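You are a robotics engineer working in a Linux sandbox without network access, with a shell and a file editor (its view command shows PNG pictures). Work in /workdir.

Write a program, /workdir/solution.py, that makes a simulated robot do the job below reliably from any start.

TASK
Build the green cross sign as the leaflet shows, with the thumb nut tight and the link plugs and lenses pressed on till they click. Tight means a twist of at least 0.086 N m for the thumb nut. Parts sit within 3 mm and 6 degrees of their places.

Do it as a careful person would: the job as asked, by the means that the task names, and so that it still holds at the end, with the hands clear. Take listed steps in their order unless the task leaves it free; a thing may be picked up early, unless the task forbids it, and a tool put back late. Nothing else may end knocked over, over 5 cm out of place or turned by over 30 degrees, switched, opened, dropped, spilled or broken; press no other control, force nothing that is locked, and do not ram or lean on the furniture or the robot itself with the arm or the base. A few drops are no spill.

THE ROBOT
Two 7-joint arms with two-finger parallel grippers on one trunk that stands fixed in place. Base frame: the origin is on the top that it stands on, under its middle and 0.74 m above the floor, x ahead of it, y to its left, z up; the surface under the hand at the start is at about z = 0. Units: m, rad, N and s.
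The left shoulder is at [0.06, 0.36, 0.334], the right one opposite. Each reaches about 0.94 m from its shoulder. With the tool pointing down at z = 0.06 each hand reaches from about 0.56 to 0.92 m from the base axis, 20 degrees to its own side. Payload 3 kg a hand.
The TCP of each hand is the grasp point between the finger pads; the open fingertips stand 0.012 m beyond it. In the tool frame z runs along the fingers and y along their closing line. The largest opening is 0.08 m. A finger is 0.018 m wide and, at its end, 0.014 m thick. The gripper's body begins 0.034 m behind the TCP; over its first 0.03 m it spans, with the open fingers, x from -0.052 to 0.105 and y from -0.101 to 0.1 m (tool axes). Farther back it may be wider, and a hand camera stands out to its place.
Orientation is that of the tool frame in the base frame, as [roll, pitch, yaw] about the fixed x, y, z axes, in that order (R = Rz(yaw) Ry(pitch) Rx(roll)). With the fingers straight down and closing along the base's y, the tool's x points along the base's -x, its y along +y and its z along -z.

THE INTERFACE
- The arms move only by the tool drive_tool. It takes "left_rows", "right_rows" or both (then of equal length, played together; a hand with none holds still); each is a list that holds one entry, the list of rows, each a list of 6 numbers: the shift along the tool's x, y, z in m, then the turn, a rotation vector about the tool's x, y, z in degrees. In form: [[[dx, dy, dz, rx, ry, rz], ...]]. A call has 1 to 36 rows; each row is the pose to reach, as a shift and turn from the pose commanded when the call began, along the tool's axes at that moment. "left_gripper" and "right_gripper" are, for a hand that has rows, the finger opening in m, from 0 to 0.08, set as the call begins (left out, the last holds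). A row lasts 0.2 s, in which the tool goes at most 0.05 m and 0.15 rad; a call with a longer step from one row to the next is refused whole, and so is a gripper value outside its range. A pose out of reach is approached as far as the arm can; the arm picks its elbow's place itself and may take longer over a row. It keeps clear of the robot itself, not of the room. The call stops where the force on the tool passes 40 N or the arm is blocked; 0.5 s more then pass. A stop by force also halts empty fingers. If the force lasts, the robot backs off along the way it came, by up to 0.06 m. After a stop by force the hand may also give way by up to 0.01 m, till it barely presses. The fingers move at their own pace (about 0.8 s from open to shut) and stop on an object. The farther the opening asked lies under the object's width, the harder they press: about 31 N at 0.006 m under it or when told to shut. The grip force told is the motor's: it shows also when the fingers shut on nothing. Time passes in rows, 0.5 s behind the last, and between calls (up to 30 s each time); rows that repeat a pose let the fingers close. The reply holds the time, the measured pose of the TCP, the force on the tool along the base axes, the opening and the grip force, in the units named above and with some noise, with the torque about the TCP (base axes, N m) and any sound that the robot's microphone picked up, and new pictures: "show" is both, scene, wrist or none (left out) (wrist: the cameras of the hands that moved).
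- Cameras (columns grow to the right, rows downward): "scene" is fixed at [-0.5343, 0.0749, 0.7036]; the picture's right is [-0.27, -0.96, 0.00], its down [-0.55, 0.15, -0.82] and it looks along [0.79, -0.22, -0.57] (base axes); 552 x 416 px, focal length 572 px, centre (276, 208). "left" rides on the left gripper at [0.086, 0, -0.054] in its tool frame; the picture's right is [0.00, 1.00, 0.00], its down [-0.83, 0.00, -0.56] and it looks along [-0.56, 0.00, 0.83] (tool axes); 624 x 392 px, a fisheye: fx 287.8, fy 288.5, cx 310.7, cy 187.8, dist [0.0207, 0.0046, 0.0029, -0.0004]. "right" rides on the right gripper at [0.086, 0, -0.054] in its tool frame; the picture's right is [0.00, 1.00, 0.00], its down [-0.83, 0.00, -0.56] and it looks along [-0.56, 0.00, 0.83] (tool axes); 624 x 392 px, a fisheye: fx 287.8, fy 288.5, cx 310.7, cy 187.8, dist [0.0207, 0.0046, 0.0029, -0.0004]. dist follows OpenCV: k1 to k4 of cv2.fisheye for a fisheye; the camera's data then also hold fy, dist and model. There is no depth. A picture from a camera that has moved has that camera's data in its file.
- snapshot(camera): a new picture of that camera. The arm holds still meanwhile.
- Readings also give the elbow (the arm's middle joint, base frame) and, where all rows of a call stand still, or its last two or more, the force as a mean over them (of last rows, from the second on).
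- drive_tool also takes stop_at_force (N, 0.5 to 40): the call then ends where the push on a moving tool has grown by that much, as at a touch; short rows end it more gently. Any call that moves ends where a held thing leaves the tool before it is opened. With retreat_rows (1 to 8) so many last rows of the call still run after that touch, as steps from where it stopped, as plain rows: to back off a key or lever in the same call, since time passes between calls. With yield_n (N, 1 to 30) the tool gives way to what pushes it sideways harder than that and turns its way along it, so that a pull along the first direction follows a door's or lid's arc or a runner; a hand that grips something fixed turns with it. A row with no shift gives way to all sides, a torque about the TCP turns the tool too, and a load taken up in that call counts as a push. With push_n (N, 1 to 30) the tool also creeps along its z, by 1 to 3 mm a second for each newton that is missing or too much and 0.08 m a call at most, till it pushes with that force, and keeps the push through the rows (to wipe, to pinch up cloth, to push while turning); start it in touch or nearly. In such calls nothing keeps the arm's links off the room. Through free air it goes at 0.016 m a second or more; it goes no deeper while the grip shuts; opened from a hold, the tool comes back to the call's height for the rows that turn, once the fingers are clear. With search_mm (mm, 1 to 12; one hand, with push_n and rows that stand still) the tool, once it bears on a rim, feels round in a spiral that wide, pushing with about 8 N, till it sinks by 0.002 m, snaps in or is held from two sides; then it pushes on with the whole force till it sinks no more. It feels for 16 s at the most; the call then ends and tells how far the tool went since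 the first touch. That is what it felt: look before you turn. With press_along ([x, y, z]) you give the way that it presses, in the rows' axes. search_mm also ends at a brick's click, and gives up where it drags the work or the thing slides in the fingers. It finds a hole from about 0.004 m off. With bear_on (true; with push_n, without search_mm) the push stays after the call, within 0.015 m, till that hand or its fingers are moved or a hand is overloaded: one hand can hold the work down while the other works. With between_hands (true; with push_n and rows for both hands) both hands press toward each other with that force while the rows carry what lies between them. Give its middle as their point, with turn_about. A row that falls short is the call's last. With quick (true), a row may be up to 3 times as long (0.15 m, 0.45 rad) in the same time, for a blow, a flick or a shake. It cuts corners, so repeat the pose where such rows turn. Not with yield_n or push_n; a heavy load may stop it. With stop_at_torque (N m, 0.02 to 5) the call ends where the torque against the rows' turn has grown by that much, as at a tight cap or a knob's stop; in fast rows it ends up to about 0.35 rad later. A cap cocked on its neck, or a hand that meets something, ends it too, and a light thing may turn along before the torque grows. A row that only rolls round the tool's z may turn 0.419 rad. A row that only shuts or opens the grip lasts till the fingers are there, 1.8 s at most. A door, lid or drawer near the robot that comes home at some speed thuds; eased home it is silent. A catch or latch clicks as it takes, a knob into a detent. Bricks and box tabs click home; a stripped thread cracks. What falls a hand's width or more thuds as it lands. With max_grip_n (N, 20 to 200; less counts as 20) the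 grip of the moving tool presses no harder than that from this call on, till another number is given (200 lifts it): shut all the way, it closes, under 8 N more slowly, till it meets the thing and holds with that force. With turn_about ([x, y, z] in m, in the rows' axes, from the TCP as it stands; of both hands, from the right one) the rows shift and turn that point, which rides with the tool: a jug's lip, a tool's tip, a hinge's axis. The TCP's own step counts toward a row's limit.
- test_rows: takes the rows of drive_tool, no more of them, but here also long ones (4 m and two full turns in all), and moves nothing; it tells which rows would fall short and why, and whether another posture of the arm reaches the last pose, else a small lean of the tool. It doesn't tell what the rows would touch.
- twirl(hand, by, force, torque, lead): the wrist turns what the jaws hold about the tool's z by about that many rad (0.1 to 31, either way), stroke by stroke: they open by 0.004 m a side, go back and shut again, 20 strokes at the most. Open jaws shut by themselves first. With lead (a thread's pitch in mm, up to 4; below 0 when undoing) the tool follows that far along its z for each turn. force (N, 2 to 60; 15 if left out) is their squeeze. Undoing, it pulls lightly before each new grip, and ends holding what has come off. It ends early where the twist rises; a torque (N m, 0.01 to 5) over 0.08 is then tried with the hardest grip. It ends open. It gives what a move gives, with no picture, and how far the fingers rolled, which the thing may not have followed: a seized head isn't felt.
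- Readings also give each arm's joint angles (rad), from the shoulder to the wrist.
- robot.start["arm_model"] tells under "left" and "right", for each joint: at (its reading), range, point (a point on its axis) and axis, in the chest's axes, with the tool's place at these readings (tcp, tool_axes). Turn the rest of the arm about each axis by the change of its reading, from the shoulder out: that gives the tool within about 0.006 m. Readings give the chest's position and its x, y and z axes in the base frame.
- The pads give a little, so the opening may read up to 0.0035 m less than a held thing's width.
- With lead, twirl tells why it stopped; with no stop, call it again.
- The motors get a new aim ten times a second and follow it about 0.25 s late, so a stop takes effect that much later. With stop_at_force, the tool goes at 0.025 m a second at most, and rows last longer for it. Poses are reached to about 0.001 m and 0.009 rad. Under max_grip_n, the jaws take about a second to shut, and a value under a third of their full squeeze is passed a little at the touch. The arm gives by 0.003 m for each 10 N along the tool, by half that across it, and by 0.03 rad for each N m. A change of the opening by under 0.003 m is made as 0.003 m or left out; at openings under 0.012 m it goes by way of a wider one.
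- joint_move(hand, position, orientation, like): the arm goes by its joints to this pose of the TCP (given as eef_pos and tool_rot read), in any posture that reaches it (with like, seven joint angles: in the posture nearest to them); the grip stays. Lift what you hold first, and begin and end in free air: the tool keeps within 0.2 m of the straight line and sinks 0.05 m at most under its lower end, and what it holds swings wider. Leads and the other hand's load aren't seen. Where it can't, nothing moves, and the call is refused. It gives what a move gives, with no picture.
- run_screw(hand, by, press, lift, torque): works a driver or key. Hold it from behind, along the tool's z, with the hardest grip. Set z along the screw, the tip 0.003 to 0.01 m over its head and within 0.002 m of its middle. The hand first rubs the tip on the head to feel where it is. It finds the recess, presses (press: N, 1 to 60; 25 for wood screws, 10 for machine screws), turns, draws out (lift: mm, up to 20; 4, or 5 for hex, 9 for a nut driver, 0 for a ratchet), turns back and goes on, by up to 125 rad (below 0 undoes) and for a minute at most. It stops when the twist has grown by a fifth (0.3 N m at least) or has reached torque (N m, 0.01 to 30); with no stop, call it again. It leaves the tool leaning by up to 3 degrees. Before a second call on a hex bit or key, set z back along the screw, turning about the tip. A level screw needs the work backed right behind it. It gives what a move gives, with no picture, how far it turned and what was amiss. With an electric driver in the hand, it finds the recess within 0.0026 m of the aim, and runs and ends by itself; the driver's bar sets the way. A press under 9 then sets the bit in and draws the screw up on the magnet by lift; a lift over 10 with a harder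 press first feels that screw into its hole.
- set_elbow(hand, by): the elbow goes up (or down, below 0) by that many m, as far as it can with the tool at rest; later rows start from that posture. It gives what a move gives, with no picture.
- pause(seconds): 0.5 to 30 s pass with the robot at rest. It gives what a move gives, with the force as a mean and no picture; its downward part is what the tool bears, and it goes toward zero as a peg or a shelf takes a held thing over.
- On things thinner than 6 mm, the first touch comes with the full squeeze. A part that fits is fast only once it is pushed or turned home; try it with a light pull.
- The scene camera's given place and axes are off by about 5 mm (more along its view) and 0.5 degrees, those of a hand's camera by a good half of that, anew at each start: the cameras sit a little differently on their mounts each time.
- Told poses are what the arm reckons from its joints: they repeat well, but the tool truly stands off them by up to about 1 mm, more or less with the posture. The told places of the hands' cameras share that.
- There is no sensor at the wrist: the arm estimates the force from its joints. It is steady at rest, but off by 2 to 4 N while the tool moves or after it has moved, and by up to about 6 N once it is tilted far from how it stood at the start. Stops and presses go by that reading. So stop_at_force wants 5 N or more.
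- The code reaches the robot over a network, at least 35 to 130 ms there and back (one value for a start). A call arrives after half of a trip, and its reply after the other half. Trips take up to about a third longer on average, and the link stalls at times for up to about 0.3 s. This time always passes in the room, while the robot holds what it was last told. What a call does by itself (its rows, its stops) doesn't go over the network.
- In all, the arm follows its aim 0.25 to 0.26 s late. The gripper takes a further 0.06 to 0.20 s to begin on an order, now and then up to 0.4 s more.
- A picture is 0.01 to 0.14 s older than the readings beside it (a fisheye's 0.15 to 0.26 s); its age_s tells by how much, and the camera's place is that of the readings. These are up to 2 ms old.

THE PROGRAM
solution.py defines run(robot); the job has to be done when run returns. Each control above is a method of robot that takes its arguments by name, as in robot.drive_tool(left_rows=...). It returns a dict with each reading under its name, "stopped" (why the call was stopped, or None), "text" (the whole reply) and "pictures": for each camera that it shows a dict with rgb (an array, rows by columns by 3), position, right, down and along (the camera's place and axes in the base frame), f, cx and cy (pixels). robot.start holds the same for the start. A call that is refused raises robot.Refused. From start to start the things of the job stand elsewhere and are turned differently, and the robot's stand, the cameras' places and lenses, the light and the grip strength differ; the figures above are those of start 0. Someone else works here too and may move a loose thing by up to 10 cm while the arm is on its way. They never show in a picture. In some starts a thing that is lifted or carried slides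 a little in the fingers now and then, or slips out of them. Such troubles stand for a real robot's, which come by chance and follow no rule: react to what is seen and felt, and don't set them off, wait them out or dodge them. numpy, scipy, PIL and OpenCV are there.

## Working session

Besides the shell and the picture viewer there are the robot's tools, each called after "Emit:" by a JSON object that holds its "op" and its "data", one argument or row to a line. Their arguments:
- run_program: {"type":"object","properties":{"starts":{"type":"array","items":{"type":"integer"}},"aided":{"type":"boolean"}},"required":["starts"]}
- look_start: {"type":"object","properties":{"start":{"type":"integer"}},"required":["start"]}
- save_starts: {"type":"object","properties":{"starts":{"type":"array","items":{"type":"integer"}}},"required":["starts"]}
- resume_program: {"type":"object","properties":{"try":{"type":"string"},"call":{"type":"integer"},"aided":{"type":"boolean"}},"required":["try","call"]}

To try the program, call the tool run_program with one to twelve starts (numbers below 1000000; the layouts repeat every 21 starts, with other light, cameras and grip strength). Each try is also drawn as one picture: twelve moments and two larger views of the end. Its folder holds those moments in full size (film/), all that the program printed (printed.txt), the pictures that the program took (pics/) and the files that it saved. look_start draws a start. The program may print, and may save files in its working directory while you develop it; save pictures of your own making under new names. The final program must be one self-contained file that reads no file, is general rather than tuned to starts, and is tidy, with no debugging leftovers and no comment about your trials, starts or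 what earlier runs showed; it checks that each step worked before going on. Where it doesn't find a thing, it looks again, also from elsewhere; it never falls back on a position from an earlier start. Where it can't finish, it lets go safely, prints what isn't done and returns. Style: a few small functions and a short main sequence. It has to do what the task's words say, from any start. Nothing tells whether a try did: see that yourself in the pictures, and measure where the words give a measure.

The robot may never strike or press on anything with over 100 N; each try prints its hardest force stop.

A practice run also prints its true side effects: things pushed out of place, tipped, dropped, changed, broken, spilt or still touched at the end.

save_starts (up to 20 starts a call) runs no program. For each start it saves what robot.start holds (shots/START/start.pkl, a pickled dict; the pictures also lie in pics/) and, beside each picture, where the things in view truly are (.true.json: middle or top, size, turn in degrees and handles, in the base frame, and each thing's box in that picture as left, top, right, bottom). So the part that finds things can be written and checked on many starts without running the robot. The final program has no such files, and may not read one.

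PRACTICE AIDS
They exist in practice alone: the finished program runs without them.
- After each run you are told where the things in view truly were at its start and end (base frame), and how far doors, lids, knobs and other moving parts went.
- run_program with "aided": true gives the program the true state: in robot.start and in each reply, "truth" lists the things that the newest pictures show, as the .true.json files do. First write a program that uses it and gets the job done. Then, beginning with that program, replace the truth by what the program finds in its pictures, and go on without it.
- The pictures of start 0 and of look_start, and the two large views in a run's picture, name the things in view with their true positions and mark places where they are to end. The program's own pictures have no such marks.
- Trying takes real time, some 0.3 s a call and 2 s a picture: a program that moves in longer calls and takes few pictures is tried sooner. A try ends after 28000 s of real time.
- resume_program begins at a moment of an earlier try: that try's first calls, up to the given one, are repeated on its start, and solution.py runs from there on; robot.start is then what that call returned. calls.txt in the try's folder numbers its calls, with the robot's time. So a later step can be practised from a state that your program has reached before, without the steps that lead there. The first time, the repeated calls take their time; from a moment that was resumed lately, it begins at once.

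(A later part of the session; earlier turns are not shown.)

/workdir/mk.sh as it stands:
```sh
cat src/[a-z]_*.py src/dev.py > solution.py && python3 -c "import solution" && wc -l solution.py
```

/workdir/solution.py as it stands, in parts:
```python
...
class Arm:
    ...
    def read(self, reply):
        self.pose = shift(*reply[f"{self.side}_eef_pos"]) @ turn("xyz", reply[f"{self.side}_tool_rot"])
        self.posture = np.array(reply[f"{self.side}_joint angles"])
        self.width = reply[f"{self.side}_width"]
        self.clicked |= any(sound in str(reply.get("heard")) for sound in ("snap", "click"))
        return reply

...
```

```bash
cd /workdir && ls tmp runs && cat tmp/sm.py tmp/lay.py tmp/off.py tmp/ed.py
```

```text
runs:
002_start1
003_start0
004_start7
005_start7
006_start7
007_start3
007_start7
007_start8
008_start18
008_start5
009_start18
009_start5
010_start18
010_start5
011_start1
011_start10
011_start12
011_start15
011_start16
011_start18
011_start2
012_start0
013_start0
014_start0
015_start0
015_start1
015_start10
016_start2
016_start21
016_start22
016_start26
016_start3
016_start7
017_start11
017_start4
017_start6
017_start8
017_start9
018_start10
018_start11
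018_start12
018_start13
018_start14
018_start15
018_start17
018_start18
018_start4
018_start6
018_start8
018_start9
019_start14
020_start13

tmp:
a.png
b.png
base7.pkl
cal.pkl
cal_011_start15.pkl
cal_011_start16.pkl
cal_011_start2.pkl
cal_015_start0.pkl
cal_015_start1.pkl
cal_015_start10.pkl
cam.py
carry.py
clutter1.pkl
clutter10.pkl
clutter12.pkl
clutter15.pkl
clutter16.pkl
clutter18.pkl
clutter2.pkl
crop.py
drops.py
droptest.py
e.py
e_survey.py
ed.py
fit0.py
grips.py
guard.py
head.py
hunt.py
inhand.py
kin0.py
lay.py
layouts.png
lg.py
lim.pkl
m_left0.png
m_left1.png
m_right0.png
m_right1.png
m_scene0.png
m_scene1.png
mont.py
moves.py
off.py
prof
ref.py
resume.py
routes.py
score.pkl
score.py
show.py
sm.py
t.py
t2.py
track.py
truth.py
v.py
v2.py
x.py
import sys,re,numpy as np,glob
NM=(('driver block','dri'),('thumb nut','nut'),('light module','mod'),('link plug','plug'),('square lens','squ'),('long lens','lon'),('does not lie as it seemed to','differs'),('the ',''))
runs=[r.split('/')[1] for a in sys.argv[1:] for r in sorted(glob.glob(f'runs/{a}' if '_' in a else f'runs/{a}_*'))]
for f in runs:
    print('==',f[4:],end=': '); refs=0; kind=''; snaps=0
    for i,l in enumerate(open(f'runs/{f}/log.txt').read().split('\n'),1):
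        if l.startswith('>>'):
            l=l[3:]
            for a,b in NM: l=l.replace(a,b)
            V=[np.array(eval(x)) for x in re.findall(r'\[[-\d., e]*,[-\d., e]*\]',l)]
            s=re.sub(r'-?\b0\.0\b','0',l).replace(', ',' ')
            if l.startswith('seen'): kind=l.split()[1]
            elif l.startswith('SETBACK'): print(f'\n  {i}!!'+l[8:],end=' ')
            elif l.startswith('grip'):
                if np.linalg.norm(V[0][[0,2]])>2.2 or abs(V[0][3:]).max()>3 or V[1][0]<.4: print(f'{i}:{s}',end=' ')
            elif l.startswith('short'):
                if float(l.split()[1])>.0025 and kind!='nut': print(f'{i}:{kind} short{float(l.split()[1])*1e3:.0f}',end=' ')
            elif l.startswith(('searched','home','passed')):
                if np.linalg.norm(V[0][:2])>2.5 or abs(V[0][3:5]).max()>3 or l.startswith('home') and abs(V[0][2])>2: print(f'{i}:{kind} {s}',end=' ')
            elif l.startswith('seated'):
                if np.linalg.norm(V[0][:3])>2 or abs(V[0][3:]).max()>2.5 or V[1][0]<.5: print(f'{i}:{kind} {s}',end=' ')
            else: print(f'{i}:{s}',end=' ')
        elif 'REFUSED' in l: refs+=1
        elif l.startswith('Traceback'): print('\nCRASH',open(f'runs/{f}/log.txt').read()[-700:])
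        else:
            if m:=re.search(r'heard: ([^|]*)',l):
                if m[1].strip()=='snap': snaps+=1
                else: print(f'{i}<{m[1]}>',end=' ')
            if (m:=re.search(r'stopped[^:]*: ([^;|]*)',l)) and not re.search('changed by as much|it sank and|twist at',m[1]): print(f'{i}<{m[1][:60]}>',end=' ')
    print(f'| refs {refs} snaps {snaps}')
from off import *
from truth import truth
import os
def layout(s):
    T={(x['name'],tuple(x['centre'])):x for x in truth(s)}
    if os.path.exists(f'runs/011_start{s}'):
        T={(x['name'],tuple(x['centre'])):x for d in load(f'runs/011_start{s}/pics.pkl') for x in d['truth']}
    c=cell_for(s); b=c.bench; N={k.name:k for k in KIT}
    b.base=shift(.358,-.1725,.006)@turn('z',45*DEG); M=np.eye(4)
    if s==18: nb=shift(.3307,-.2752,.006); M=nb@inv(b.base); b.base=nb
    leaf=M@shift(.551,.021)@turn('z',-45*DEG); b.block=M@shift(.174,.082,.006)@turn('z',-45*DEG)
    for x in T.values():
        P=shift(*x['centre'])@turn('z',x['yaw']*DEG)
        if x['name']=='sign leaflet': leaf=shift(z=-x['centre'][2])@P
        if x['name']=='plug block': b.block=P
        if x['name'] in N:
            k=N[x['name']]
            if k is PLUG: P=P@turn('x',x['tilt']*DEG)@shift(z=.0045); P[2,3]=.006 if x['tilt'] else .018
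            b.parts.append(Part(k,P))
    b.leaflet=leaf@shift(y=-.0965)@ON_ITS_STAND
    b.rack=M@shift(.6235,-.4315,.042)@turn('z',-135*DEG); b.list_fixtures()
    for a in c.arms: a.posture=c.rests[a]; a.pose=a.aim=PARKING[a.side]
    return c

def trial(s):
    c=layout(s); b=c.bench; out=[]; t0=time.time()
    for k,n in KIT.items():
        seats=[b.base@q@shift(SEATS[k][0]*MM,0,SEATS[k][1]*MM) for q in quarter_turns()[:n]]
        while seats:
            L=b.loose(k)
            if not L: b.parts+=[Part(k,x,fitted=True) for x in seats]; break
            t=time.time()
            for len_,step in itertools.product((0,MM,2*MM),(Planner.taking,Planner.freeing)):
                if r:=cheapest((step(Planner(c,p,len_),p.pose) for p in L),3): break
            p=r.part if r else L[0]; P=Planner(c,p,MM)
            if not r: out.append(f'**FAIL {k.name} {mm(p.place[:2])} {yaw(p.pose)}**'); pose=seats[0]
            else:
                g=inv(r.path[-1])@p.pose; f=P.finishing(r.arm,g); how='' if isinstance(f,Reach) else 'p' if f else 'S'
                out.append(f'{k.name[:3]}:{r.arm.side[0].upper()}{how}{r.cost:.0f}'+'!'*round(len_/MM)+(f'({time.time()-t:.0f}s)' if time.time()-t>8 else ''))
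                pose=f.path[-1]@g if how=='' else seats[0]
            i=np.argmin([norm(x[:3,3]-pose[:3,3]) for x in seats]); p.pose=seats.pop(i); p.fitted=True
    return f'{s} {time.time()-t0:.0f}s '+' '.join(o for o in out if 'S' in o or '!' in o or '*' in o or '(' in o)
if __name__=='__main__':
    from multiprocessing import Pool
    for r in Pool(2).imap(trial,[int(a) for a in sys.argv[1:]] or range(20)): print(r,flush=True)
import sys,pickle,time,types,glob
sys.path.insert(0,'/workdir/tmp')
from cam import load,mont
for f in sorted(glob.glob('/workdir/src/[a-z]_*.py')): exec(compile(open(f).read(),f,'exec'))
def cell_for(s):
    class R: start=pickle.load(open(f'/workdir/shots/{s%21 if s%21<20 else 0}/start.pkl','rb')); Refused=KeyError
    return Cell(R)
def view_of(cell,d):
    for a in cell.arms: a.read(d['state'])
    a=cell.left if d['cam']=='left' else cell.right
    v=View(a,d['pic'],cell.hiding_balls(a)); v.raw=d['pic']['rgb']; v.d=d; return v
def draw(view,things,k=2,im=None):
    im=cv2.resize(np.ascontiguousarray(view.raw[...,::-1]),None,fx=k,fy=k,interpolation=cv2.INTER_CUBIC) if im is None else im
    for kind,pose in things:
        P,n,o,_=edges(view,kind,pose,2)
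        if len(P):
            for p,e in zip(view.project(P),o): cv2.circle(im,tuple(np.round(((p+.5)*k-.5)*16).astype(int).tolist()),14,(255,255,0) if abs(e)<1.2 else (255,0,255),-1,cv2.LINE_AA,4)
    return im
def yaw(p): return round(float(np.degrees(np.arctan2(p[1,0],p[0,0]))),1)
def mm(v): return np.round(np.asarray(v)*1000,1).tolist()

KINDS={k.name:k for k in KIT}
def pics(run):
    out=[d for f in sorted(glob.glob(f'/workdir/runs/{run}/pics*.pkl')) for d in load(f)]
    for d in out:
        if d['pic']['rgb'].ndim<3: d['pic']['rgb']=cv2.imdecode(d['pic']['rgb'],1)
    return out
def restore(cell,d):
    m=d['mine']; b=cell.bench; P=lambda p:p and Part(**{**{k:v for k,v in p.items() if k in Part.__dataclass_fields__},'kind':KINDS[p['kind']]})
    for a in cell.arms: a.mount,p,a.grip=m['arms'][a.side]; a.part=P(p)
    b.rack=m.get('rack'); b.base,b.leaflet,b.block,b.parts=m['base'],m['leaflet'],m['block'],[P(p) for p in m['parts']]
    if b.base is not None: b.list_fixtures()
    v=view_of(cell,d)
    for a in cell.arms: a.aim=a.pose
    return v
def bgr(d): return np.ascontiguousarray(d['pic']['rgb'][...,::-1])
def st(x): return np.round(x/[MM,MM,MM,DEG,DEG,DEG],1).tolist()
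def true_part(t):
    k=KINDS[t['name']]; P=shift(*t['centre'])@turn('z',t['yaw']*DEG)
    if k is PLUG: P=P@turn('x',t['tilt']*DEG)@shift(z=.0045)
    p=Part(k,P); p.tilt=t['tilt']; p.foot=t['foot_top_z'][0]; return p
def true_parts(d): return [true_part(t) for t in d['truth'] or [] if t['name'] in KINDS]
def final(D):
    m=D[-1]['mine']
    for d in D:
        e=d['mine']
        for k in 'base','leaflet','block','rack': e[k]=m.get(k)
        e['arms']={s:(m['arms'][s][0],*v[1:]) for s,v in e['arms'].items()}
    return D
def short(k): return {'driver block':'dri','thumb nut':'nut','light module':'mod','link plug':'plug','square lens':'squ','long lens':'lon'}[k.name]
def ed(name,*pairs):
    p='/workdir/src/'+name; s=open(p).read()
    for a,b in zip(pairs[::2],pairs[1::2]):
        if isinstance(a,tuple):
            assert s.count(a[0])==1,(a[0],s.count(a[0])); i=s.index(a[0]); j=s.index(a[1],i+1) if a[1] else len(s); s=s[:i]+b+s[j:]
        else:
            assert s.count(a)==1,(a,s.count(a)); s=s.replace(a,b)
    open(p,'w').write(s)
```

```bash
cd /workdir && OMP_NUM_THREADS=1 python3 tmp/lay.py 13 15 2>&1 | tail; grep -c . runs/018_start13/log.txt; grep '>> seen' runs/018_start13/log.txt | awk '{print $3,$4}' | uniq -c
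```

```text
13 25s lig:LS3 lig:LS4 lin:LS2 lin:LS3 lin:LS5 squ:RS3 lon:RS3 lon:RS9(10s)
15 16s dri:LS3 lig:LS2 lig:LS6 lin:LS6 lon:RS5 lon:LS6
862
      1 driver block
      1 thumb nut
      6 light module
      7 link plug
      2 square lens
      6 long lens
```

```bash
cd /workdir && sh mk.sh && python3 -c "import ast;ast.parse(open('solution.py').read())" && (nohup sh -c 'for i in $(seq 1 200); do free -m | sed -n 2p; ps -eo rss,comm --sort=-rss | sed -n 2,3p | tr "\n" " "; echo; sleep 15; done' > tmp/mem.txt 2>&1 &) ; df -h /workdir | tail -1; du -sh runs
```

```text
1589 solution.py
/dev/vda        252G  3.1G   79G   4% /
1.6G	runs
```

Emit:
{"op": "run_program", "data": {
  "starts": [6,8,10,11,12,14,17,18],
  "aided": true
}}

```text
start 6: the program ran to its end; ended at 1396 s after 874 calls; force stops 0; side effects: none; picture: runs/021_start6/film.png
truly, at the start (base frame, m): driver block middle [0.045, 0.164, 0.006], turned 37.0 degrees; light module middle [0.176, -0.025, 0.006], turned -40.0 degrees; light module middle [0.159, -0.126, 0.006], turned -66.0 degrees; light module middle [0.258, 0.052, 0.006], turned -41.0 degrees; light module middle [0.242, 0.0, 0.006], turned 129.0 degrees; thumb nut middle [0.07, 0.029, 0.007], turned 141.0 degrees; square lens middle [0.348, -0.499, 0.021], turned 46.0 degrees; link plug middle [0.234, -0.278, 0.006], turned 146.0 degrees; long lens middle [0.494, -0.347, 0.021], turned 88.0 degrees; link plug middle [0.293, 0.089, 0.006], turned -60.0 degrees; long lens middle [0.289, -0.367, 0.021], turned -176.0 degrees; link plug middle [0.095, -0.201, 0.006], turned 94.0 degrees; long lens middle [0.556, -0.238, 0.021], turned 11.0 degrees; link plug middle [0.335, 0.14, 0.006], turned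 -117.0 degrees; long lens middle [0.765, -0.26, 0.021], turned -150.0 degrees; sign leaflet middle [0.571, 0.01, 0.133], turned -45.0 degrees
truly, at the end (base frame, m): driver block middle [0.358, -0.173, 0.028], turned 45.0 degrees; light module middle [0.407, -0.222, 0.028], turned -45.0 degrees; light module middle [0.408, -0.123, 0.028], turned 45.0 degrees; light module middle [0.309, -0.222, 0.028], turned -135.0 degrees; light module middle [0.308, -0.123, 0.028], turned 135.0 degrees; thumb nut middle [0.358, -0.173, 0.041], turned 8.0 degrees; square lens middle [0.348, -0.499, 0.021], turned 46.0 degrees; link plug middle [0.362, -0.052, 0.018], turned -135.0 degrees; long lens middle [0.494, -0.347, 0.021], turned 88.0 degrees; link plug middle [0.378, -0.153, 0.036], turned -135.0 degrees; long lens middle [0.289, -0.367, 0.021], turned -176.0 degrees; link plug middle [0.338, -0.152, 0.036], turned 135.0 degrees; long lens middle [0.556, -0.238, 0.021], turned 11.0 degrees; link plug middle [0.335, 0.14, 0.006], turned -117.0 degrees; long lens middle [0.765, -0.26, 0.021], turned -150.0 degrees
Stopped because the link plug could not be brought to its seat. Not fitted: link plug (2), square lens (1), long lens (4).

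start 8: the program ran to its end; ended at 1261 s after 781 calls; force stops 0; side effects: none; picture: runs/021_start8/film.png
truly, at the start (base frame, m): driver block middle [0.084, -0.225, 0.006], turned -95.0 degrees; light module middle [0.173, -0.245, 0.006], turned 67.0 degrees; light module middle [0.208, 0.003, 0.006], turned -52.0 degrees; light module middle [0.275, 0.047, 0.006], turned 77.0 degrees; light module middle [0.268, 0.183, 0.006], turned 119.0 degrees; thumb nut middle [0.174, -0.031, 0.007], turned 157.0 degrees; square lens middle [0.282, -0.425, 0.021], turned 172.0 degrees; link plug middle [0.145, -0.152, 0.006], turned -159.0 degrees; long lens middle [0.495, -0.337, 0.021], turned 123.0 degrees; link plug middle [0.26, -0.055, 0.006], turned 26.0 degrees; long lens middle [0.378, -0.476, 0.021], turned -139.0 degrees; link plug middle [0.097, 0.125, 0.006], turned 94.0 degrees; long lens middle [0.57, -0.22, 0.021], turned 145.0 degrees; link plug middle [0.344, 0.027, 0.006], turned 57.0 degrees; long lens middle [0.615, -0.305, 0.021], turned 44.0 degrees; sign leaflet middle [0.561, 0.02, 0.133], turned -45.0 degrees
truly, at the end (base frame, m): driver block middle [0.358, -0.173, 0.028], turned 45.0 degrees; light module middle [0.308, -0.223, 0.028], turned -135.0 degrees; light module middle [0.308, -0.123, 0.028], turned 135.0 degrees; light module middle [0.407, -0.123, 0.028], turned 46.0 degrees; light module middle [0.408, -0.223, 0.028], turned -45.0 degrees; thumb nut middle [0.358, -0.173, 0.041], turned -64.0 degrees; square lens middle [0.282, -0.425, 0.021], turned 172.0 degrees; link plug middle [0.378, -0.152, 0.036], turned 46.0 degrees; long lens middle [0.495, -0.337, 0.021], turned 123.0 degrees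; link plug middle [0.26, -0.055, 0.006], turned 26.0 degrees; long lens middle [0.378, -0.476, 0.021], turned -139.0 degrees; link plug middle [0.361, -0.052, 0.018], turned -135.0 degrees; long lens middle [0.57, -0.22, 0.021], turned 145.0 degrees; link plug middle [0.344, 0.027, 0.006], turned 57.0 degrees; long lens middle [0.615, -0.305, 0.021], turned 44.0 degrees
Stopped because the link plug could not be brought to its seat. Not fitted: link plug (3), square lens (1), long lens (4).

start 10: the program ran to its end; ended at 312 s after 151 calls; force stops 0; side effects: none; picture: runs/021_start10/film.png
truly, at the start (base frame, m): driver block middle [0.1, -0.116, 0.006], turned 52.0 degrees; light module middle [0.176, -0.026, 0.006], turned -54.0 degrees; light module middle [0.279, 0.052, 0.006], turned -73.0 degrees; light module middle [0.249, -0.015, 0.006], turned -45.0 degrees; light module middle [0.136, -0.164, 0.006], turned 49.0 degrees; thumb nut middle [0.145, -0.293, 0.007], turned -169.0 degrees; square lens middle [0.437, -0.337, 0.021], turned 41.0 degrees; link plug middle [0.224, 0.206, 0.006], turned -2.0 degrees; long lens middle [0.284, -0.383, 0.021], turned -53.0 degrees; link plug middle [0.404, 0.205, 0.006], turned -11.0 degrees; long lens middle [0.526, -0.378, 0.021], turned 30.0 degrees; link plug middle [0.164, -0.092, 0.006], turned 138.0 degrees; long lens middle [0.532, -0.252, 0.021], turned 47.0 degrees; link plug middle [0.157, 0.211, 0.006], turned 47.0 degrees; long lens middle [0.611, -0.298, 0.021], turned 57.0 degrees; sign leaflet middle [0.569, 0.002, 0.133], turned -43.0 degrees
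truly, at the end (base frame, m): driver block middle [0.358, -0.172, 0.028], turned 45.0 degrees; light module middle [0.176, -0.026, 0.006], turned -54.0 degrees; light module middle [0.279, 0.052, 0.006], turned -73.0 degrees; light module middle [0.249, -0.015, 0.006], turned -45.0 degrees; light module middle [0.136, -0.164, 0.006], turned 49.0 degrees; thumb nut middle [0.145, -0.293, 0.007], turned -169.0 degrees; square lens middle [0.437, -0.337, 0.021], turned 41.0 degrees; link plug middle [0.224, 0.206, 0.006], turned -2.0 degrees; long lens middle [0.284, -0.383, 0.021], turned -53.0 degrees; link plug middle [0.404, 0.205, 0.006], turned -11.0 degrees; long lens middle [0.526, -0.378, 0.021], turned 30.0 degrees; link plug middle [0.164, -0.092, 0.006], turned 138.0 degrees; long lens middle [0.532, -0.252, 0.021], turned 47.0 degrees; link plug middle [0.157, 0.211, 0.006], turned 47.0 degrees; long lens middle [0.611, -0.298, 0.021], turned 57.0 degrees
Stopped because something is in the way of the right hand. Not fitted: thumb nut (1), light module (4), link plug (4), square lens (1), long lens (4).

start 11: the program ran to its end; ended at 778 s after 293 calls; force stops 0; side effects: none; picture: runs/021_start11/film.png
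truly, at the start (base frame, m): driver block middle [0.181, -0.118, 0.006], turned -141.0 degrees; light module middle [0.239, 0.206, 0.006], turned -55.0 degrees; light module middle [0.191, -0.265, 0.006], turned 68.0 degrees; light module middle [0.279, -0.014, 0.006], turned 28.0 degrees; light module middle [0.269, 0.055, 0.006], turned 51.0 degrees; thumb nut middle [0.145, -0.192, 0.007], turned 174.0 degrees; square lens middle [0.391, -0.491, 0.021], turned 148.0 degrees; link plug middle [0.287, 0.138, 0.006], turned 172.0 degrees; long lens middle [0.504, -0.298, 0.021], turned 58.0 degrees; link plug middle [0.425, -0.032, 0.006], turned -45.0 degrees; long lens middle [0.254, -0.344, 0.021], turned 24.0 degrees; link plug middle [0.183, -0.033, 0.006], turned 55.0 degrees; long lens middle [0.317, -0.438, 0.021], turned 42.0 degrees; link plug middle [0.099, 0.144, 0.006], turned -77.0 degrees; long lens middle [0.634, -0.256, 0.021], turned 44.0 degrees; sign leaflet middle [0.551, 0.021, 0.133], turned -45.0 degrees
truly, at the end (base frame, m): driver block middle [0.358, -0.173, 0.028], turned 45.0 degrees; light module middle [0.407, -0.222, 0.028], turned -44.0 degrees; light module middle [0.308, -0.223, 0.028], turned -135.0 degrees; light module middle [0.308, -0.123, 0.028], turned 135.0 degrees; light module middle [0.408, -0.123, 0.028], turned 45.0 degrees; thumb nut middle [0.358, -0.173, 0.041], turned 39.0 degrees; square lens middle [0.391, -0.491, 0.021], turned 148.0 degrees; link plug middle [0.287, 0.138, 0.006], turned 172.0 degrees; long lens middle [0.504, -0.298, 0.021], turned 58.0 degrees; link plug middle [0.425, -0.032, 0.006], turned -45.0 degrees; long lens middle [0.254, -0.344, 0.021], turned 24.0 degrees; link plug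 middle [0.183, -0.033, 0.006], turned 55.0 degrees; long lens middle [0.317, -0.438, 0.021], turned 42.0 degrees; link plug middle [0.099, 0.144, 0.006], turned -77.0 degrees; long lens middle [0.634, -0.256, 0.021], turned 44.0 degrees
Stopped because no light module is within reach. Not fitted: light module (1), link plug (4), square lens (1), long lens (4).

start 12: the program ran to its end; ended at 1271 s after 759 calls; force stops 0; side effects: none; picture: runs/021_start12/film.png
truly, at the start (base frame, m): driver block middle [0.054, -0.092, 0.006], turned 137.0 degrees; light module middle [0.154, -0.078, 0.006], turned -65.0 degrees; light module middle [0.273, 0.216, 0.006], turned -136.0 degrees; light module middle [0.222, -0.016, 0.006], turned 146.0 degrees; light module middle [0.328, 0.062, 0.006], turned -50.0 degrees; thumb nut middle [0.388, 0.202, 0.007], turned 123.0 degrees; square lens middle [0.529, -0.346, 0.021], turned 96.0 degrees; link plug middle [0.158, 0.203, 0.006], turned 88.0 degrees; long lens middle [0.256, -0.347, 0.021], turned -61.0 degrees; link plug middle [0.063, 0.099, 0.006], turned -116.0 degrees; long lens middle [0.429, -0.399, 0.021], turned 118.0 degrees; link plug middle [0.089, 0.198, 0.006], turned 142.0 degrees; long lens middle [0.561, -0.216, 0.021], turned 36.0 degrees; link plug middle [0.272, 0.025, 0.006], turned -140.0 degrees; long lens middle [0.708, -0.256, 0.021], turned -105.0 degrees; sign leaflet middle [0.551, 0.021, 0.133], turned -45.0 degrees
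truly, at the end (base frame, m): driver block middle [0.358, -0.173, 0.028], turned -45.0 degrees; light module middle [0.308, -0.123, 0.028], turned 135.0 degrees; light module middle [0.407, -0.222, 0.028], turned -45.0 degrees; light module middle [0.408, -0.123, 0.028], turned 45.0 degrees; light module middle [0.308, -0.222, 0.028], turned -135.0 degrees; thumb nut middle [0.358, -0.173, 0.041], turned -12.0 degrees; square lens middle [0.529, -0.346, 0.021], turned 96.0 degrees; link plug middle [0.361, -0.051, 0.018], turned -134.0 degrees; long lens middle [0.256, -0.347, 0.021], turned -61.0 degrees; link plug middle [0.063, 0.099, 0.006], turned -116.0 degrees; long lens middle [0.429, -0.399, 0.021], turned 118.0 degrees; link plug middle [0.338, -0.152, 0.036], turned 135.0 degrees; long lens middle [0.561, -0.216, 0.021], turned 36.0 degrees; link plug middle [0.378, -0.153, 0.036], turned 45.0 degrees; long lens middle [0.708, -0.256, 0.021], turned -105.0 degrees
Stopped because the link plug could not be brought to its seat. Not fitted: link plug (2), square lens (1), long lens (4).

start 14: the program ran to its end; ended at 1360 s after 795 calls; force stops 0; side effects: none; picture: runs/021_start14/film.png
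truly, at the start (base frame, m): driver block middle [0.163, -0.122, 0.006], turned -51.0 degrees; light module middle [0.177, -0.048, 0.006], turned -58.0 degrees; light module middle [0.153, -0.244, 0.006], turned 100.0 degrees; light module middle [0.249, 0.174, 0.006], turned -77.0 degrees; light module middle [0.271, 0.081, 0.006], turned -122.0 degrees; thumb nut middle [0.273, -0.322, 0.007], turned -83.0 degrees; square lens middle [0.445, -0.376, 0.021], turned -53.0 degrees; link plug middle [0.043, -0.075, 0.006], turned -180.0 degrees; long lens middle [0.219, -0.399, 0.021], turned -164.0 degrees; link plug middle [0.305, -0.005, 0.006], turned 79.0 degrees; long lens middle [0.739, -0.268, 0.021], turned 140.0 degrees; link plug middle [0.069, 0.157, 0.006], turned 108.0 degrees; long lens middle [0.515, -0.269, 0.021], turned 36.0 degrees; link plug middle [0.225, 0.003, 0.006], turned 74.0 degrees; long lens middle [0.577, -0.346, 0.021], turned 46.0 degrees; sign leaflet middle [0.525, 0.046, 0.133], turned -46.0 degrees
truly, at the end (base frame, m): driver block middle [0.358, -0.173, 0.028], turned -45.0 degrees; light module middle [0.308, -0.222, 0.028], turned -135.0 degrees; light module middle [0.408, -0.123, 0.028], turned 45.0 degrees; light module middle [0.308, -0.123, 0.028], turned 136.0 degrees; light module middle [0.408, -0.223, 0.028], turned -45.0 degrees; thumb nut middle [0.358, -0.173, 0.041], turned 145.0 degrees; square lens middle [0.445, -0.376, 0.021], turned -53.0 degrees; link plug middle [0.043, -0.075, 0.006], turned -180.0 degrees; long lens middle [0.219, -0.399, 0.021], turned -164.0 degrees; link plug middle [0.305, -0.005, 0.006], turned 79.0 degrees; long lens middle [0.739, -0.268, 0.021], turned 140.0 degrees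; link plug middle [0.36, -0.05, 0.018], turned -135.0 degrees; long lens middle [0.515, -0.269, 0.021], turned 36.0 degrees; link plug middle [0.379, -0.152, 0.036], turned 45.0 degrees; long lens middle [0.577, -0.346, 0.021], turned 46.0 degrees
Stopped because the link plug could not be brought to its seat. Not fitted: link plug (3), square lens (1), long lens (4).

start 17: the program ran to its end; ended at 1664 s after 1005 calls; force stops 3, the hardest at 836 N; side effects: none; picture: runs/021_start17/film.png
truly, at the start (base frame, m): driver block middle [0.067, -0.182, 0.006], turned -2.0 degrees; light module middle [0.209, -0.074, 0.006], turned -57.0 degrees; light module middle [0.232, -0.024, 0.006], turned -43.0 degrees; light module middle [0.332, 0.042, 0.006], turned -17.0 degrees; light module middle [0.206, 0.229, 0.006], turned 23.0 degrees; thumb nut middle [0.042, -0.131, 0.007], turned -137.0 degrees; square lens middle [0.257, -0.34, 0.021], turned 120.0 degrees; link plug middle [0.215, -0.24, 0.006], turned -48.0 degrees; long lens middle [0.467, -0.321, 0.021], turned 43.0 degrees; link plug middle [0.142, -0.226, 0.006], turned -113.0 degrees; long lens middle [0.375, -0.417, 0.021], turned 55.0 degrees; link plug middle [0.252, 0.153, 0.006], turned 42.0 degrees; long lens middle [0.553, -0.228, 0.021], turned 41.0 degrees; link plug middle [0.105, 0.201, 0.006], turned -43.0 degrees; long lens middle [0.751, -0.202, 0.021], turned -123.0 degrees; sign leaflet middle [0.545, 0.04, 0.133], turned -45.0 degrees
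truly, at the end (base frame, m): square lens middle [0.358, -0.173, 0.038], turned -45.0 degrees; long lens middle [0.408, -0.123, 0.038], turned 45.0 degrees; long lens middle [0.408, -0.222, 0.038], turned -45.0 degrees; long lens middle [0.308, -0.123, 0.038], turned 135.0 degrees; long lens middle [0.308, -0.222, 0.038], turned -135.0 degrees

start 18: the program ran to its end; ended at 1557 s after 869 calls; force stops 0; side effects: none; picture: runs/021_start18/film.png
truly, at the start (base frame, m): driver block middle [0.189, -0.044, 0.006], turned 96.0 degrees; light module middle [0.068, -0.135, 0.006], turned -44.0 degrees; light module middle [0.387, -0.045, 0.006], turned -160.0 degrees; light module middle [0.52, 0.022, 0.006], turned -166.0 degrees; light module middle [0.47, -0.065, 0.006], turned -90.0 degrees; thumb nut middle [0.301, -0.131, 0.007], turned -84.0 degrees; square lens middle [0.335, -0.53, 0.021], turned -86.0 degrees; link plug middle [0.396, -0.117, 0.006], turned 67.0 degrees; long lens middle [0.24, -0.483, 0.021], turned -1.0 degrees; link plug middle [0.127, -0.238, 0.006], turned -23.0 degrees; long lens middle [0.136, -0.507, 0.021], turned 123.0 degrees; link plug middle [0.411, 0.117, 0.006], turned -8.0 degrees; long lens middle [0.431, -0.449, 0.021], turned 14.0 degrees; link plug middle [0.287, -0.037, 0.006], turned -79.0 degrees; long lens middle [0.427, -0.547, 0.021], turned 180.0 degrees; side panel middle [0.336, -0.626, 0.046], turned -180.0 degrees
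truly, at the end (base frame, m): square lens middle [0.331, -0.275, 0.038], turned 90.0 degrees; long lens middle [0.261, -0.275, 0.038], turned -180.0 degrees; long lens middle [0.331, -0.345, 0.038], turned -90.0 degrees; long lens middle [0.402, -0.275, 0.038], turned 0.0 degrees; long lens middle [0.331, -0.204, 0.038], turned 90.0 degrees
```

```bash
cd /workdir && python3 tmp/sm.py 021 | cut -c1-900; sort -k3 -n tmp/mem.txt | grep Mem | tail -1; grep -v Mem tmp/mem.txt | sort -n | tail -1
```

```text
== start10: 62:grip dri [-0.8 0 5.0 0 1.6 0] [0.81 0] 
  73!!no nut is within reach 
  78!!no nut is within reach 
  82!!no nut is within reach 
  86!!no nut is within reach 
  99!!something is in way of left hand 
  110!!something is in way of right hand 
  120!!something is in way of left hand 
  131!!something is in way of right hand 
  142!!something is in way of left hand 
  153!!something is in way of right hand 
  164!!something is in way of left hand 
  175!!something is in way of right hand | refs 2 snaps 0
== start11: 59:dri short5 68:dri seated [-0.7 -2.7 1.1 0.2 -0.1 -0.3] [0.49 0] 91:laid 0.0005 0 123:nut home [-0.8 0 2.3 -0.2 -0.9 15.3] 129:nut seated [0.3 0.2 0 -54.1 -171.7 0] [0.93 0] 225:mod seated [0.6 0 0.1 180.0 1.2 0.3] [0.49 0] 
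  226!!mod does not sit right 240:found mod [0.4285 -0.2486 0.0098] [0.0012 0.0221 -0.9998] 0.6042 2.3326 True 263:laid 0.0006 0 288:mod short8 
  298!!no mod is within reach 
  309!!no mod is within reach 
  317!!no mod is within reach 
  321!!no mod is within reach 
  325!!no mod is within reach 
  329!!no mod is within reach 
  333!!no mod is within reach 
  337!!no mod is within reach 
  341!!no mod is within reach 
  345!!no mod is within reach 
  349!!no mod is within reach 
  353!!no mod is within reach | refs 0 snaps 0
== start12: 
  86!!left arm finds no free way to [ 0.37 -0.06  0.09] 95:laid 0.0006 0 132:nut seated [1.0 0.5 0 142.8 -109.6 0] [0.9 0] 156:mod short8 189:mod short8 256:laid 0.0006 0 332:plug short5 378:grip plug [1.6 0 -1.8 0 -2.7 0] [0.61 0] 381:plug short8 392:pressed 0.25 True 420:grip plug [-5.5 0 4.1 0 13.9 0] [0.98 0] 423:laid 0.0004 0 451:laid 0.0004 0 476:laid 0.0007 0 501:laid 0.0004 0 526:laid 0.0006 0 551:laid 0.0006 0 576:laid 0.0007 0 601:laid 0.0005 0 626:laid 0.0005 0 651:laid 0.0005 0 676:laid 0.0007 0 701:laid 0.0007 0 726:laid 0.0007 0 751:laid 0.0006 0 776:laid 0.001 0 801:laid 0.0005 0 826:laid 0.0005 0 851:laid 0.0011 0 876:laid 0.0003 0 901:laid 0.0003 0 | refs 2 snaps 2
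== start14: 65:dri seated [0.9 -3.1 1.1 -127.0 -127.5 0] [0.56 0] 
  66!!dri does not sit right 91:found dri [0.2978 -0.1119 0.0193] [0.0017 0.0039 -1.0] 0.4809 17.3492 True 
  92!!no dri is within reach 
  97!!dri differs 
  116!!dri differs 
  121!!dri differs 
  142!!nut differs 
  148!!dri differs 171:laid 0.0002 0 
  211!!there is less room round nut than it seemed 245:nut seated [0 -0.2 0 -163.2 -75.8 0] [0.86 0] 
  312!!mod differs 
  343!!no mod is within reach 369:mod short8 421:plug short3 462:laid 0.0006 0 489:laid 0.0006 0 514:laid 0.0007 0 539:laid 0.0007 0 564:laid 0.0006 0 589:laid 0.0007 0 614:laid 0.0003 0 639:laid 0.0003 0 664:laid 0.0008 0 689:laid 0.0006 0 714:laid 0.0004 0 739:laid 0.0004 0 764:laid 0.001 0 789:laid 0.0006 0 814:laid 0.0006 0 839:laid 0.0004 0 864:laid 0.0004 0 889:laid 0.0005 0 914:laid 0.0005 0 939:laid 0.0008 0 | refs 5 snaps 1
== start17: 187:laid 0.0006 0 
  227!!mod differs 250:laid 0.0008 0 300:grip plug [0.4 0 1.5 0 9.8 0] [0.63 0] 307:laid 0.0005 0 354:plug short8 387:laid 0.0006 0 434:plug short4 447<the force on the tool passed its limit at 836 N (the reading> 449<the force on the tool passed its limit at 86 N (the readings> 450<the force on the tool passed its limit at 46 N (the readings> 
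  451!!left arm finds no free way to [0.26 0.15 0.07] 477:laid 0.0004 0 504:laid 0.0003 0 529:laid 0.0005 0 554:laid 0.0005 0 579:laid 0.0005 0 604:laid 0.0004 0 629:laid 0.0005 0 654:laid 0.0004 0 679:laid 0.0002 0 704:laid 0.0006 0 729:laid 0.0008 0 754:laid 0.0002 0 779:laid 0.0005 0 804:laid 0.0003 0 829:laid 0.0003 0 854:laid 0.0005 0 
  862!!plug differs 
  867!!plug differs 911:plug short6 922:pressed 0.25 True 943:grip plug [-5.6 0 4.0 0 14.4 0] [0.83 0] 969:grip plug [0.6 0 7.3 0 0.2 0] [0.56 0] 972:plug short7 976:plug home [0.1 0.4 -4.0 0 0.1 0] 983:pressed 0.25 True 1012:laid 0.0002 0 1133:lon short3 1167:laid 0.0002 0 1193:lon short3 1203:lon seated [0.7 1.0 0.2 0 -0.1 0.2] [0.44 0] | refs 4 snaps 9
== start18: 86:nut home [-2.9 4.1 -1.2 0.4 0.2 36.5] 92:nut seated [-0.1 -0.6 0 -166.3 -68.9 0] [0.95 0] 177:laid 0.0004 0 233:laid 0.0004 0 309:plug short4 333<the held thing left the tool> 
  335!!a plug slipped out of fingers 348:found plug [0.4176 0.1634 0.006] [0 -1.0 0] 0.6519 21.62 False 386<the arm was blocked (arm near the robot's body)> 
  387!!right arm finds no free way to [ 0.36 -0.63  0.55] 396:plug short3 423<the held thing left the tool> 
  425!!a plug slipped out of fingers 438:found plug [0.4187 -0.1799 0.018] [0 -1.0 0] 0.8684 32.8763 False 460:laid 0.0005 0 481:grip plug [-8.6 0 6.9 0 6.6 0] [0.77 0] 484<thud > 484<the held thing left the tool> 
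  486!!a plug slipped out of fingers 512:found plug [0.2854 -0.0512 0.006] [0 -1.0 0] 0.6695 16.8599 False 534:grip plug [0.8 0 2.3 0 1.1 0] [0.71 0] 553:plug short4 564:pressed 0.25 True 585:grip plug [-1.0 0 1.5 0 5.7 0] [0.88 0] 593:laid 0.0003 0 614:grip plug [-5.6 0 4.6 0 14.6 0] [0.73 0] 617<thud > 617<the held thing left the tool> 
  619!!a plug slipped out of fingers 632:found plug [0.3555 -0.1066 0.006] [0 -1.0 0] 0.5571 4.866 False 658:laid 0.0009 0 679:grip plug [-8.6 0 7.0 0 6.9 0] [0.84 0] 680<the held thing left the tool> 
  682!!a plug slipped out of fingers 696:found plug [0.3968 -0.1675 0.018] [0 0 -1.0] 0.7161 47.8703 True 737:plug short6 770:laid 0.0003 0 821:grip lon [0.5 0 8.5 0 -0.4 0] [0.74 0] 
  842!!lon differs 867:laid 0.0007 0 925:laid 0.0003 0 992:laid 0.001 0 | refs 7 snaps 9
== start6: 56<the held thing left the tool> 
  58!!a dri slipped out of fingers 86:found dri [0.3012 -0.1567 0.0254] [-0.2542 -0.181 -0.9501] 0.7114 39.8414 True 109:laid 0.0002 1 136:laid 0.0003 0 193:laid 0.0008 0 226:nut home [0.9 0.6 2.8 -0.9 0.6 31.3] 232:nut seated [0.7 0.6 0.1 132.5 121.8 0] [0.88 0] 255:mod short8 285:grip mod [-0.4 0 2.3 0 -5.4 0] [0.33 0] 381:laid 0.0003 0 401:grip plug [0.4 0 3.2 0 2.2 0] [0.46 0] 414:grip plug [-0.9 0 -2.3 0 -0.7 0] [0.83 0] 432:plug short3 458:grip plug [-0.3 -4.5 0 0 1.0 0] [0.17 0] 466:laid 0.0006 0 514:plug short4 525:pressed 0.25 True 554:laid 0.0007 0 580:laid 0.0003 0 605:laid 0.0008 0 630:laid 0.0002 0 655:laid 0.0002 0 680:laid 0.0006 0 702:grip plug [2.4 0 4.5 0 0.9 0] [0.42 0] 705:laid 0.0001 0 730:laid 0.0003 0 755:laid 0.0003 0 780:laid 0.0004 0 805:laid 0.0002 0 830:laid 0.0004 0 855:laid 0.0007 0 880:laid 0.0006 0 905:laid 0.0005 0 930:laid 0.0004 0 955:laid 0.0007 0 980:
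== start8: 59:laid 0.0006 0 
  105!!fingers did not shut on nut 119:found nut [0.1285 -0.0067 0.007] [0 0 1.0] 0.9175 1.15 False 143:laid 0.0005 0 180:nut seated [-0.2 0.6 0 179.8 -7.9 0] [0.9 0] 267:mod short8 276:mod seated [2.3 -0.6 0 0 -0.2 0.4] [0.56 0] 298:grip mod [1.0 0 2.6 0 -2.2 0] [0.7 0] 301:laid 0.0002 0 326:mod short7 352<the held thing left the tool> 
  354!!a plug slipped out of fingers 367:found plug [0.1607 -0.1487 0.006] [0 -1.0 0] 0.7304 22.8076 False 410:plug short3 449:laid 0.0007 0 474:laid 0.0005 0 499:laid 0.0003 0 524:laid 0.0006 0 549:laid 0.0005 0 574:laid 0.0006 0 599:laid 0.0009 0 624:laid 0.0004 0 649:laid 0.0005 0 674:laid 0.0008 0 699:laid 0.0005 0 724:laid 0.0007 0 749:laid 0.0007 0 774:laid 0.0007 0 799:laid 0.0006 0 824:laid 0.0003 0 849:laid 0.0007 0 874:laid 0.0008 0 899:laid 0.0005 0 924:laid 0.0002 0 | refs 6 snaps 1
Mem:            3984        2393        1314          13         500        1591
446660 python3.13 343420 python3.13 
```

```bash
cd /workdir && cat tmp/lg.py | head -20; python3 tmp/lg.py 021_start17 438 456 q
```

```text
import sys,re
f,a,b=sys.argv[1],int(sys.argv[2]),int(sys.argv[3]); Q=len(sys.argv)>4
for l in open(f'runs/{f}/log.txt').read().split('\n')[a-1:b]:
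    if 'snapshot' in l: print('  snap',l.split()[1]); continue
    if not Q: l=re.sub(r" q \[[^]]*\]",'',l); l=re.sub(r", 'like': \[[^]]*\]",'',l); l=re.sub(r", 'orientation': \[[^]]*\]",'',l)
    l=re.sub(r" M \[[^]]*\]",'',l); l=re.sub(r"\| stopped.*",'',l)
    for x,y in (("'",''),('drive_tool ',''),('_rows',''),('-0.0,','0,'),(' 0.0,',' 0,'),('[0.0,','[0,'),(' None',''),(', ',' '),('position: ',''),('hand: ',''),('; the commanded pose is now the measured one',''),('0 0 0 0 0 0','still')): l=l.replace(x,y)
    print(l[:330])
>> home [0 -0.5 -0.7 -0.2 -0.3 -0.1]
# 368 705.9 {right: [still 1] right_gripper: 0.018} -> [0.3781 -0.1918 0.048] F [-1.3 0.1 0.0] w 0.018 0.1 q [-0.922 0.63 1.115 2.69 -1.361 0.572 -0.93] 
# 369 706.9 {right: [0.0001 -0.0001 -0.0257 0 0 0 2]} -> [0.3784 -0.191 0.073] F [-0.9 -0.5 -0.9] w 0.018 0.0 q [-1.035 0.574 1.258 2.726 -1.237 0.581 -1.012] 
# 370 708.0 {right: [-0.0001 0.0004 -0.03 -0.1525 0.279 -0.1162 3]} -> [0.3775 -0.192 0.1035] F [-1.9 0.2 -0.2] w 0.018 0.1 q [-1.223 0.55 1.478 2.765 -1.122 0.623 -1.089] 
# 371 708.8 {right: [still 1]} -> [0.3776 -0.1919 0.1034] F [-1.8 0.2 -0.1] w 0.018 0.1 q [-1.222 0.55 1.477 2.765 -1.122 0.623 -1.089] 
  snap 372
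>> seated [0.1 1.1 0 0 0 -0.5] [0.83 0.0]
# 373 716.4 joint_move {right [0.36 -0.63 0.55] orientation: [3.142 0 2.442] like: [-0.783 -0.452 0.038 1.97 0.016 1.623 -0.049]} -> [0.36 -0.6296 0.5504] F [-1.6 -0.9 -1.7] w 0.018 0.0 q [-0.813 -0.452 0.059 1.969 0.024 1.625 -0.058] 
# 374 717.3 {left: [still 1] left_gripper: 0.024} -> [0.4496 0.3702 0.5797] F [0.7 -0.8 0.3] w 0.024 0.1 q [-0.084 -0.463 0.038 1.899 0.021 1.707 -0.047] 
# 375 720.2 joint_move {left [0.25 0.162 0.075] orientation: [-2.985 0.112 -2.366] like: [1.488 0.197 -0.425 2.692 2.71 -0.164 -0.877]} -> [0.4742 0.1088 0.2682] F [0.7 -0.4 1.9] w 0.024 0.1 q [0.621 -0.098 -0.244 2.403 0.747 0.942 -0.641] stopped (left hand): the force on the tool passed its limit at 836 N (the readings are fro
# 376 722.7 joint_move {left [0.4 0.086 0.302] orientation: [-2.364 0.386 -2.843] like: [0.665 -0.421 0.177 2.733 1.834 0.112 -0.789]} -> [0.4003 0.0859 0.3021] F [1.1 0 0.0] w 0.024 0.2 q [0.639 -0.426 0.202 2.737 1.827 0.122 -0.771] stops so far: 1 the hardest at 836 N
# 377 724.2 joint_move {left [0.256 0.149 0.07] orientation: [-3.142 0 -2.413] like: [0.426 0.32 0.518 2.539 2.679 -0.357 -1.054]} -> [0.3729 0.1175 0.1756] F [-4.6 -1.1 7.7] w 0.024 0.0 q [0.471 -0.075 0.424 2.646 2.22 -0.105 -0.888] stopped (left hand): the force on the tool passed its limit at 86 N (the readings are from afte
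# 378 725.4 joint_move {left [0.256 0.149 0.07] orientation: [-3.142 0 -2.413] like: [0.426 0.32 0.518 2.539 2.679 -0.357 -1.054]} -> [0.3593 0.1182 0.1575] F [-0.5 1.0 -0.1] w 0.0207 0.0 q [0.52 -0.016 0.412 2.641 2.206 -0.15 -0.803] stopped (left hand): the force on the tool passed its limit at 46 N (the readings are from afte
>> SETBACK the left arm finds no free way to [0.26 0.15 0.07]
# 379 731.4 joint_move {left [0.402 0.046 0.274] orientation: [-2.305 0.222 -2.833] like: [0.32 -0.324 0.502 2.671 1.92 0.322 -0.718]} -> [0.4011 0.0462 0.2743] F [1.7 0.2 -0.1] w 0.0207 0.1 q [0.325 -0.325 0.501 2.672 1.918 0.318 -0.716] stops so far: 3 the hardest at 836 N
# 380 734.9 joint_move {left [0.45 0.37 0.58] orientation: [-3.142 0 -3.142] like: [-0.089 -0.464 0.044 1.899 0.02 1.706 -0.047]} -> [0.4496 0.37 0.5803] F [-0.6 -0.7 0.6] w 0.0207 0.0 q [-0.112 -0.463 0.061 1.897 0.026 1.71 -0.054] stops so far: 3 the hardest at 836 N
# 381 735.8 {right: [still 1] right_gripper: 0.024} -> [0.3597 -0.6301 0.55] F [-1.0 -0.6 -0.6] w 0.024 0.1 q [-0.813 -0.452 0.059 1.969 0.024 1.623 -0.058] stops so far: 3 the hardest at 836 N
# 382 739.7 joint_move {right [0.316 0.132 0.121] orientation: [3.137 0.006 -2.412] like: [1.068 0.347 0.023 2.213 -0.011 0.574 0.368]} -> [0.3155 0.1316 0.1207] F [-1.1 0.1 0.8] w 0.024 0.1 q [1.051 0.347 0.04 2.213 -0.028 0.574 0.382] stops so far: 3 the hardest at 836 N
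# 383 740.8 joint_move {right [0.256 0.148 0.071] orientation: [3.142 0 -2.413] like: [1.23 0.446 -0.024 2.23 0.024 0.466 0.458]} -> [0.2557 0.1489 0.0706] F [-1.4 -0.3 -0.4] w 0.024 0.0 q [1.236 0.447 -0.03 2.229 0.023 0.468 0.461] stops so far: 3 the hardest at 836 N
```

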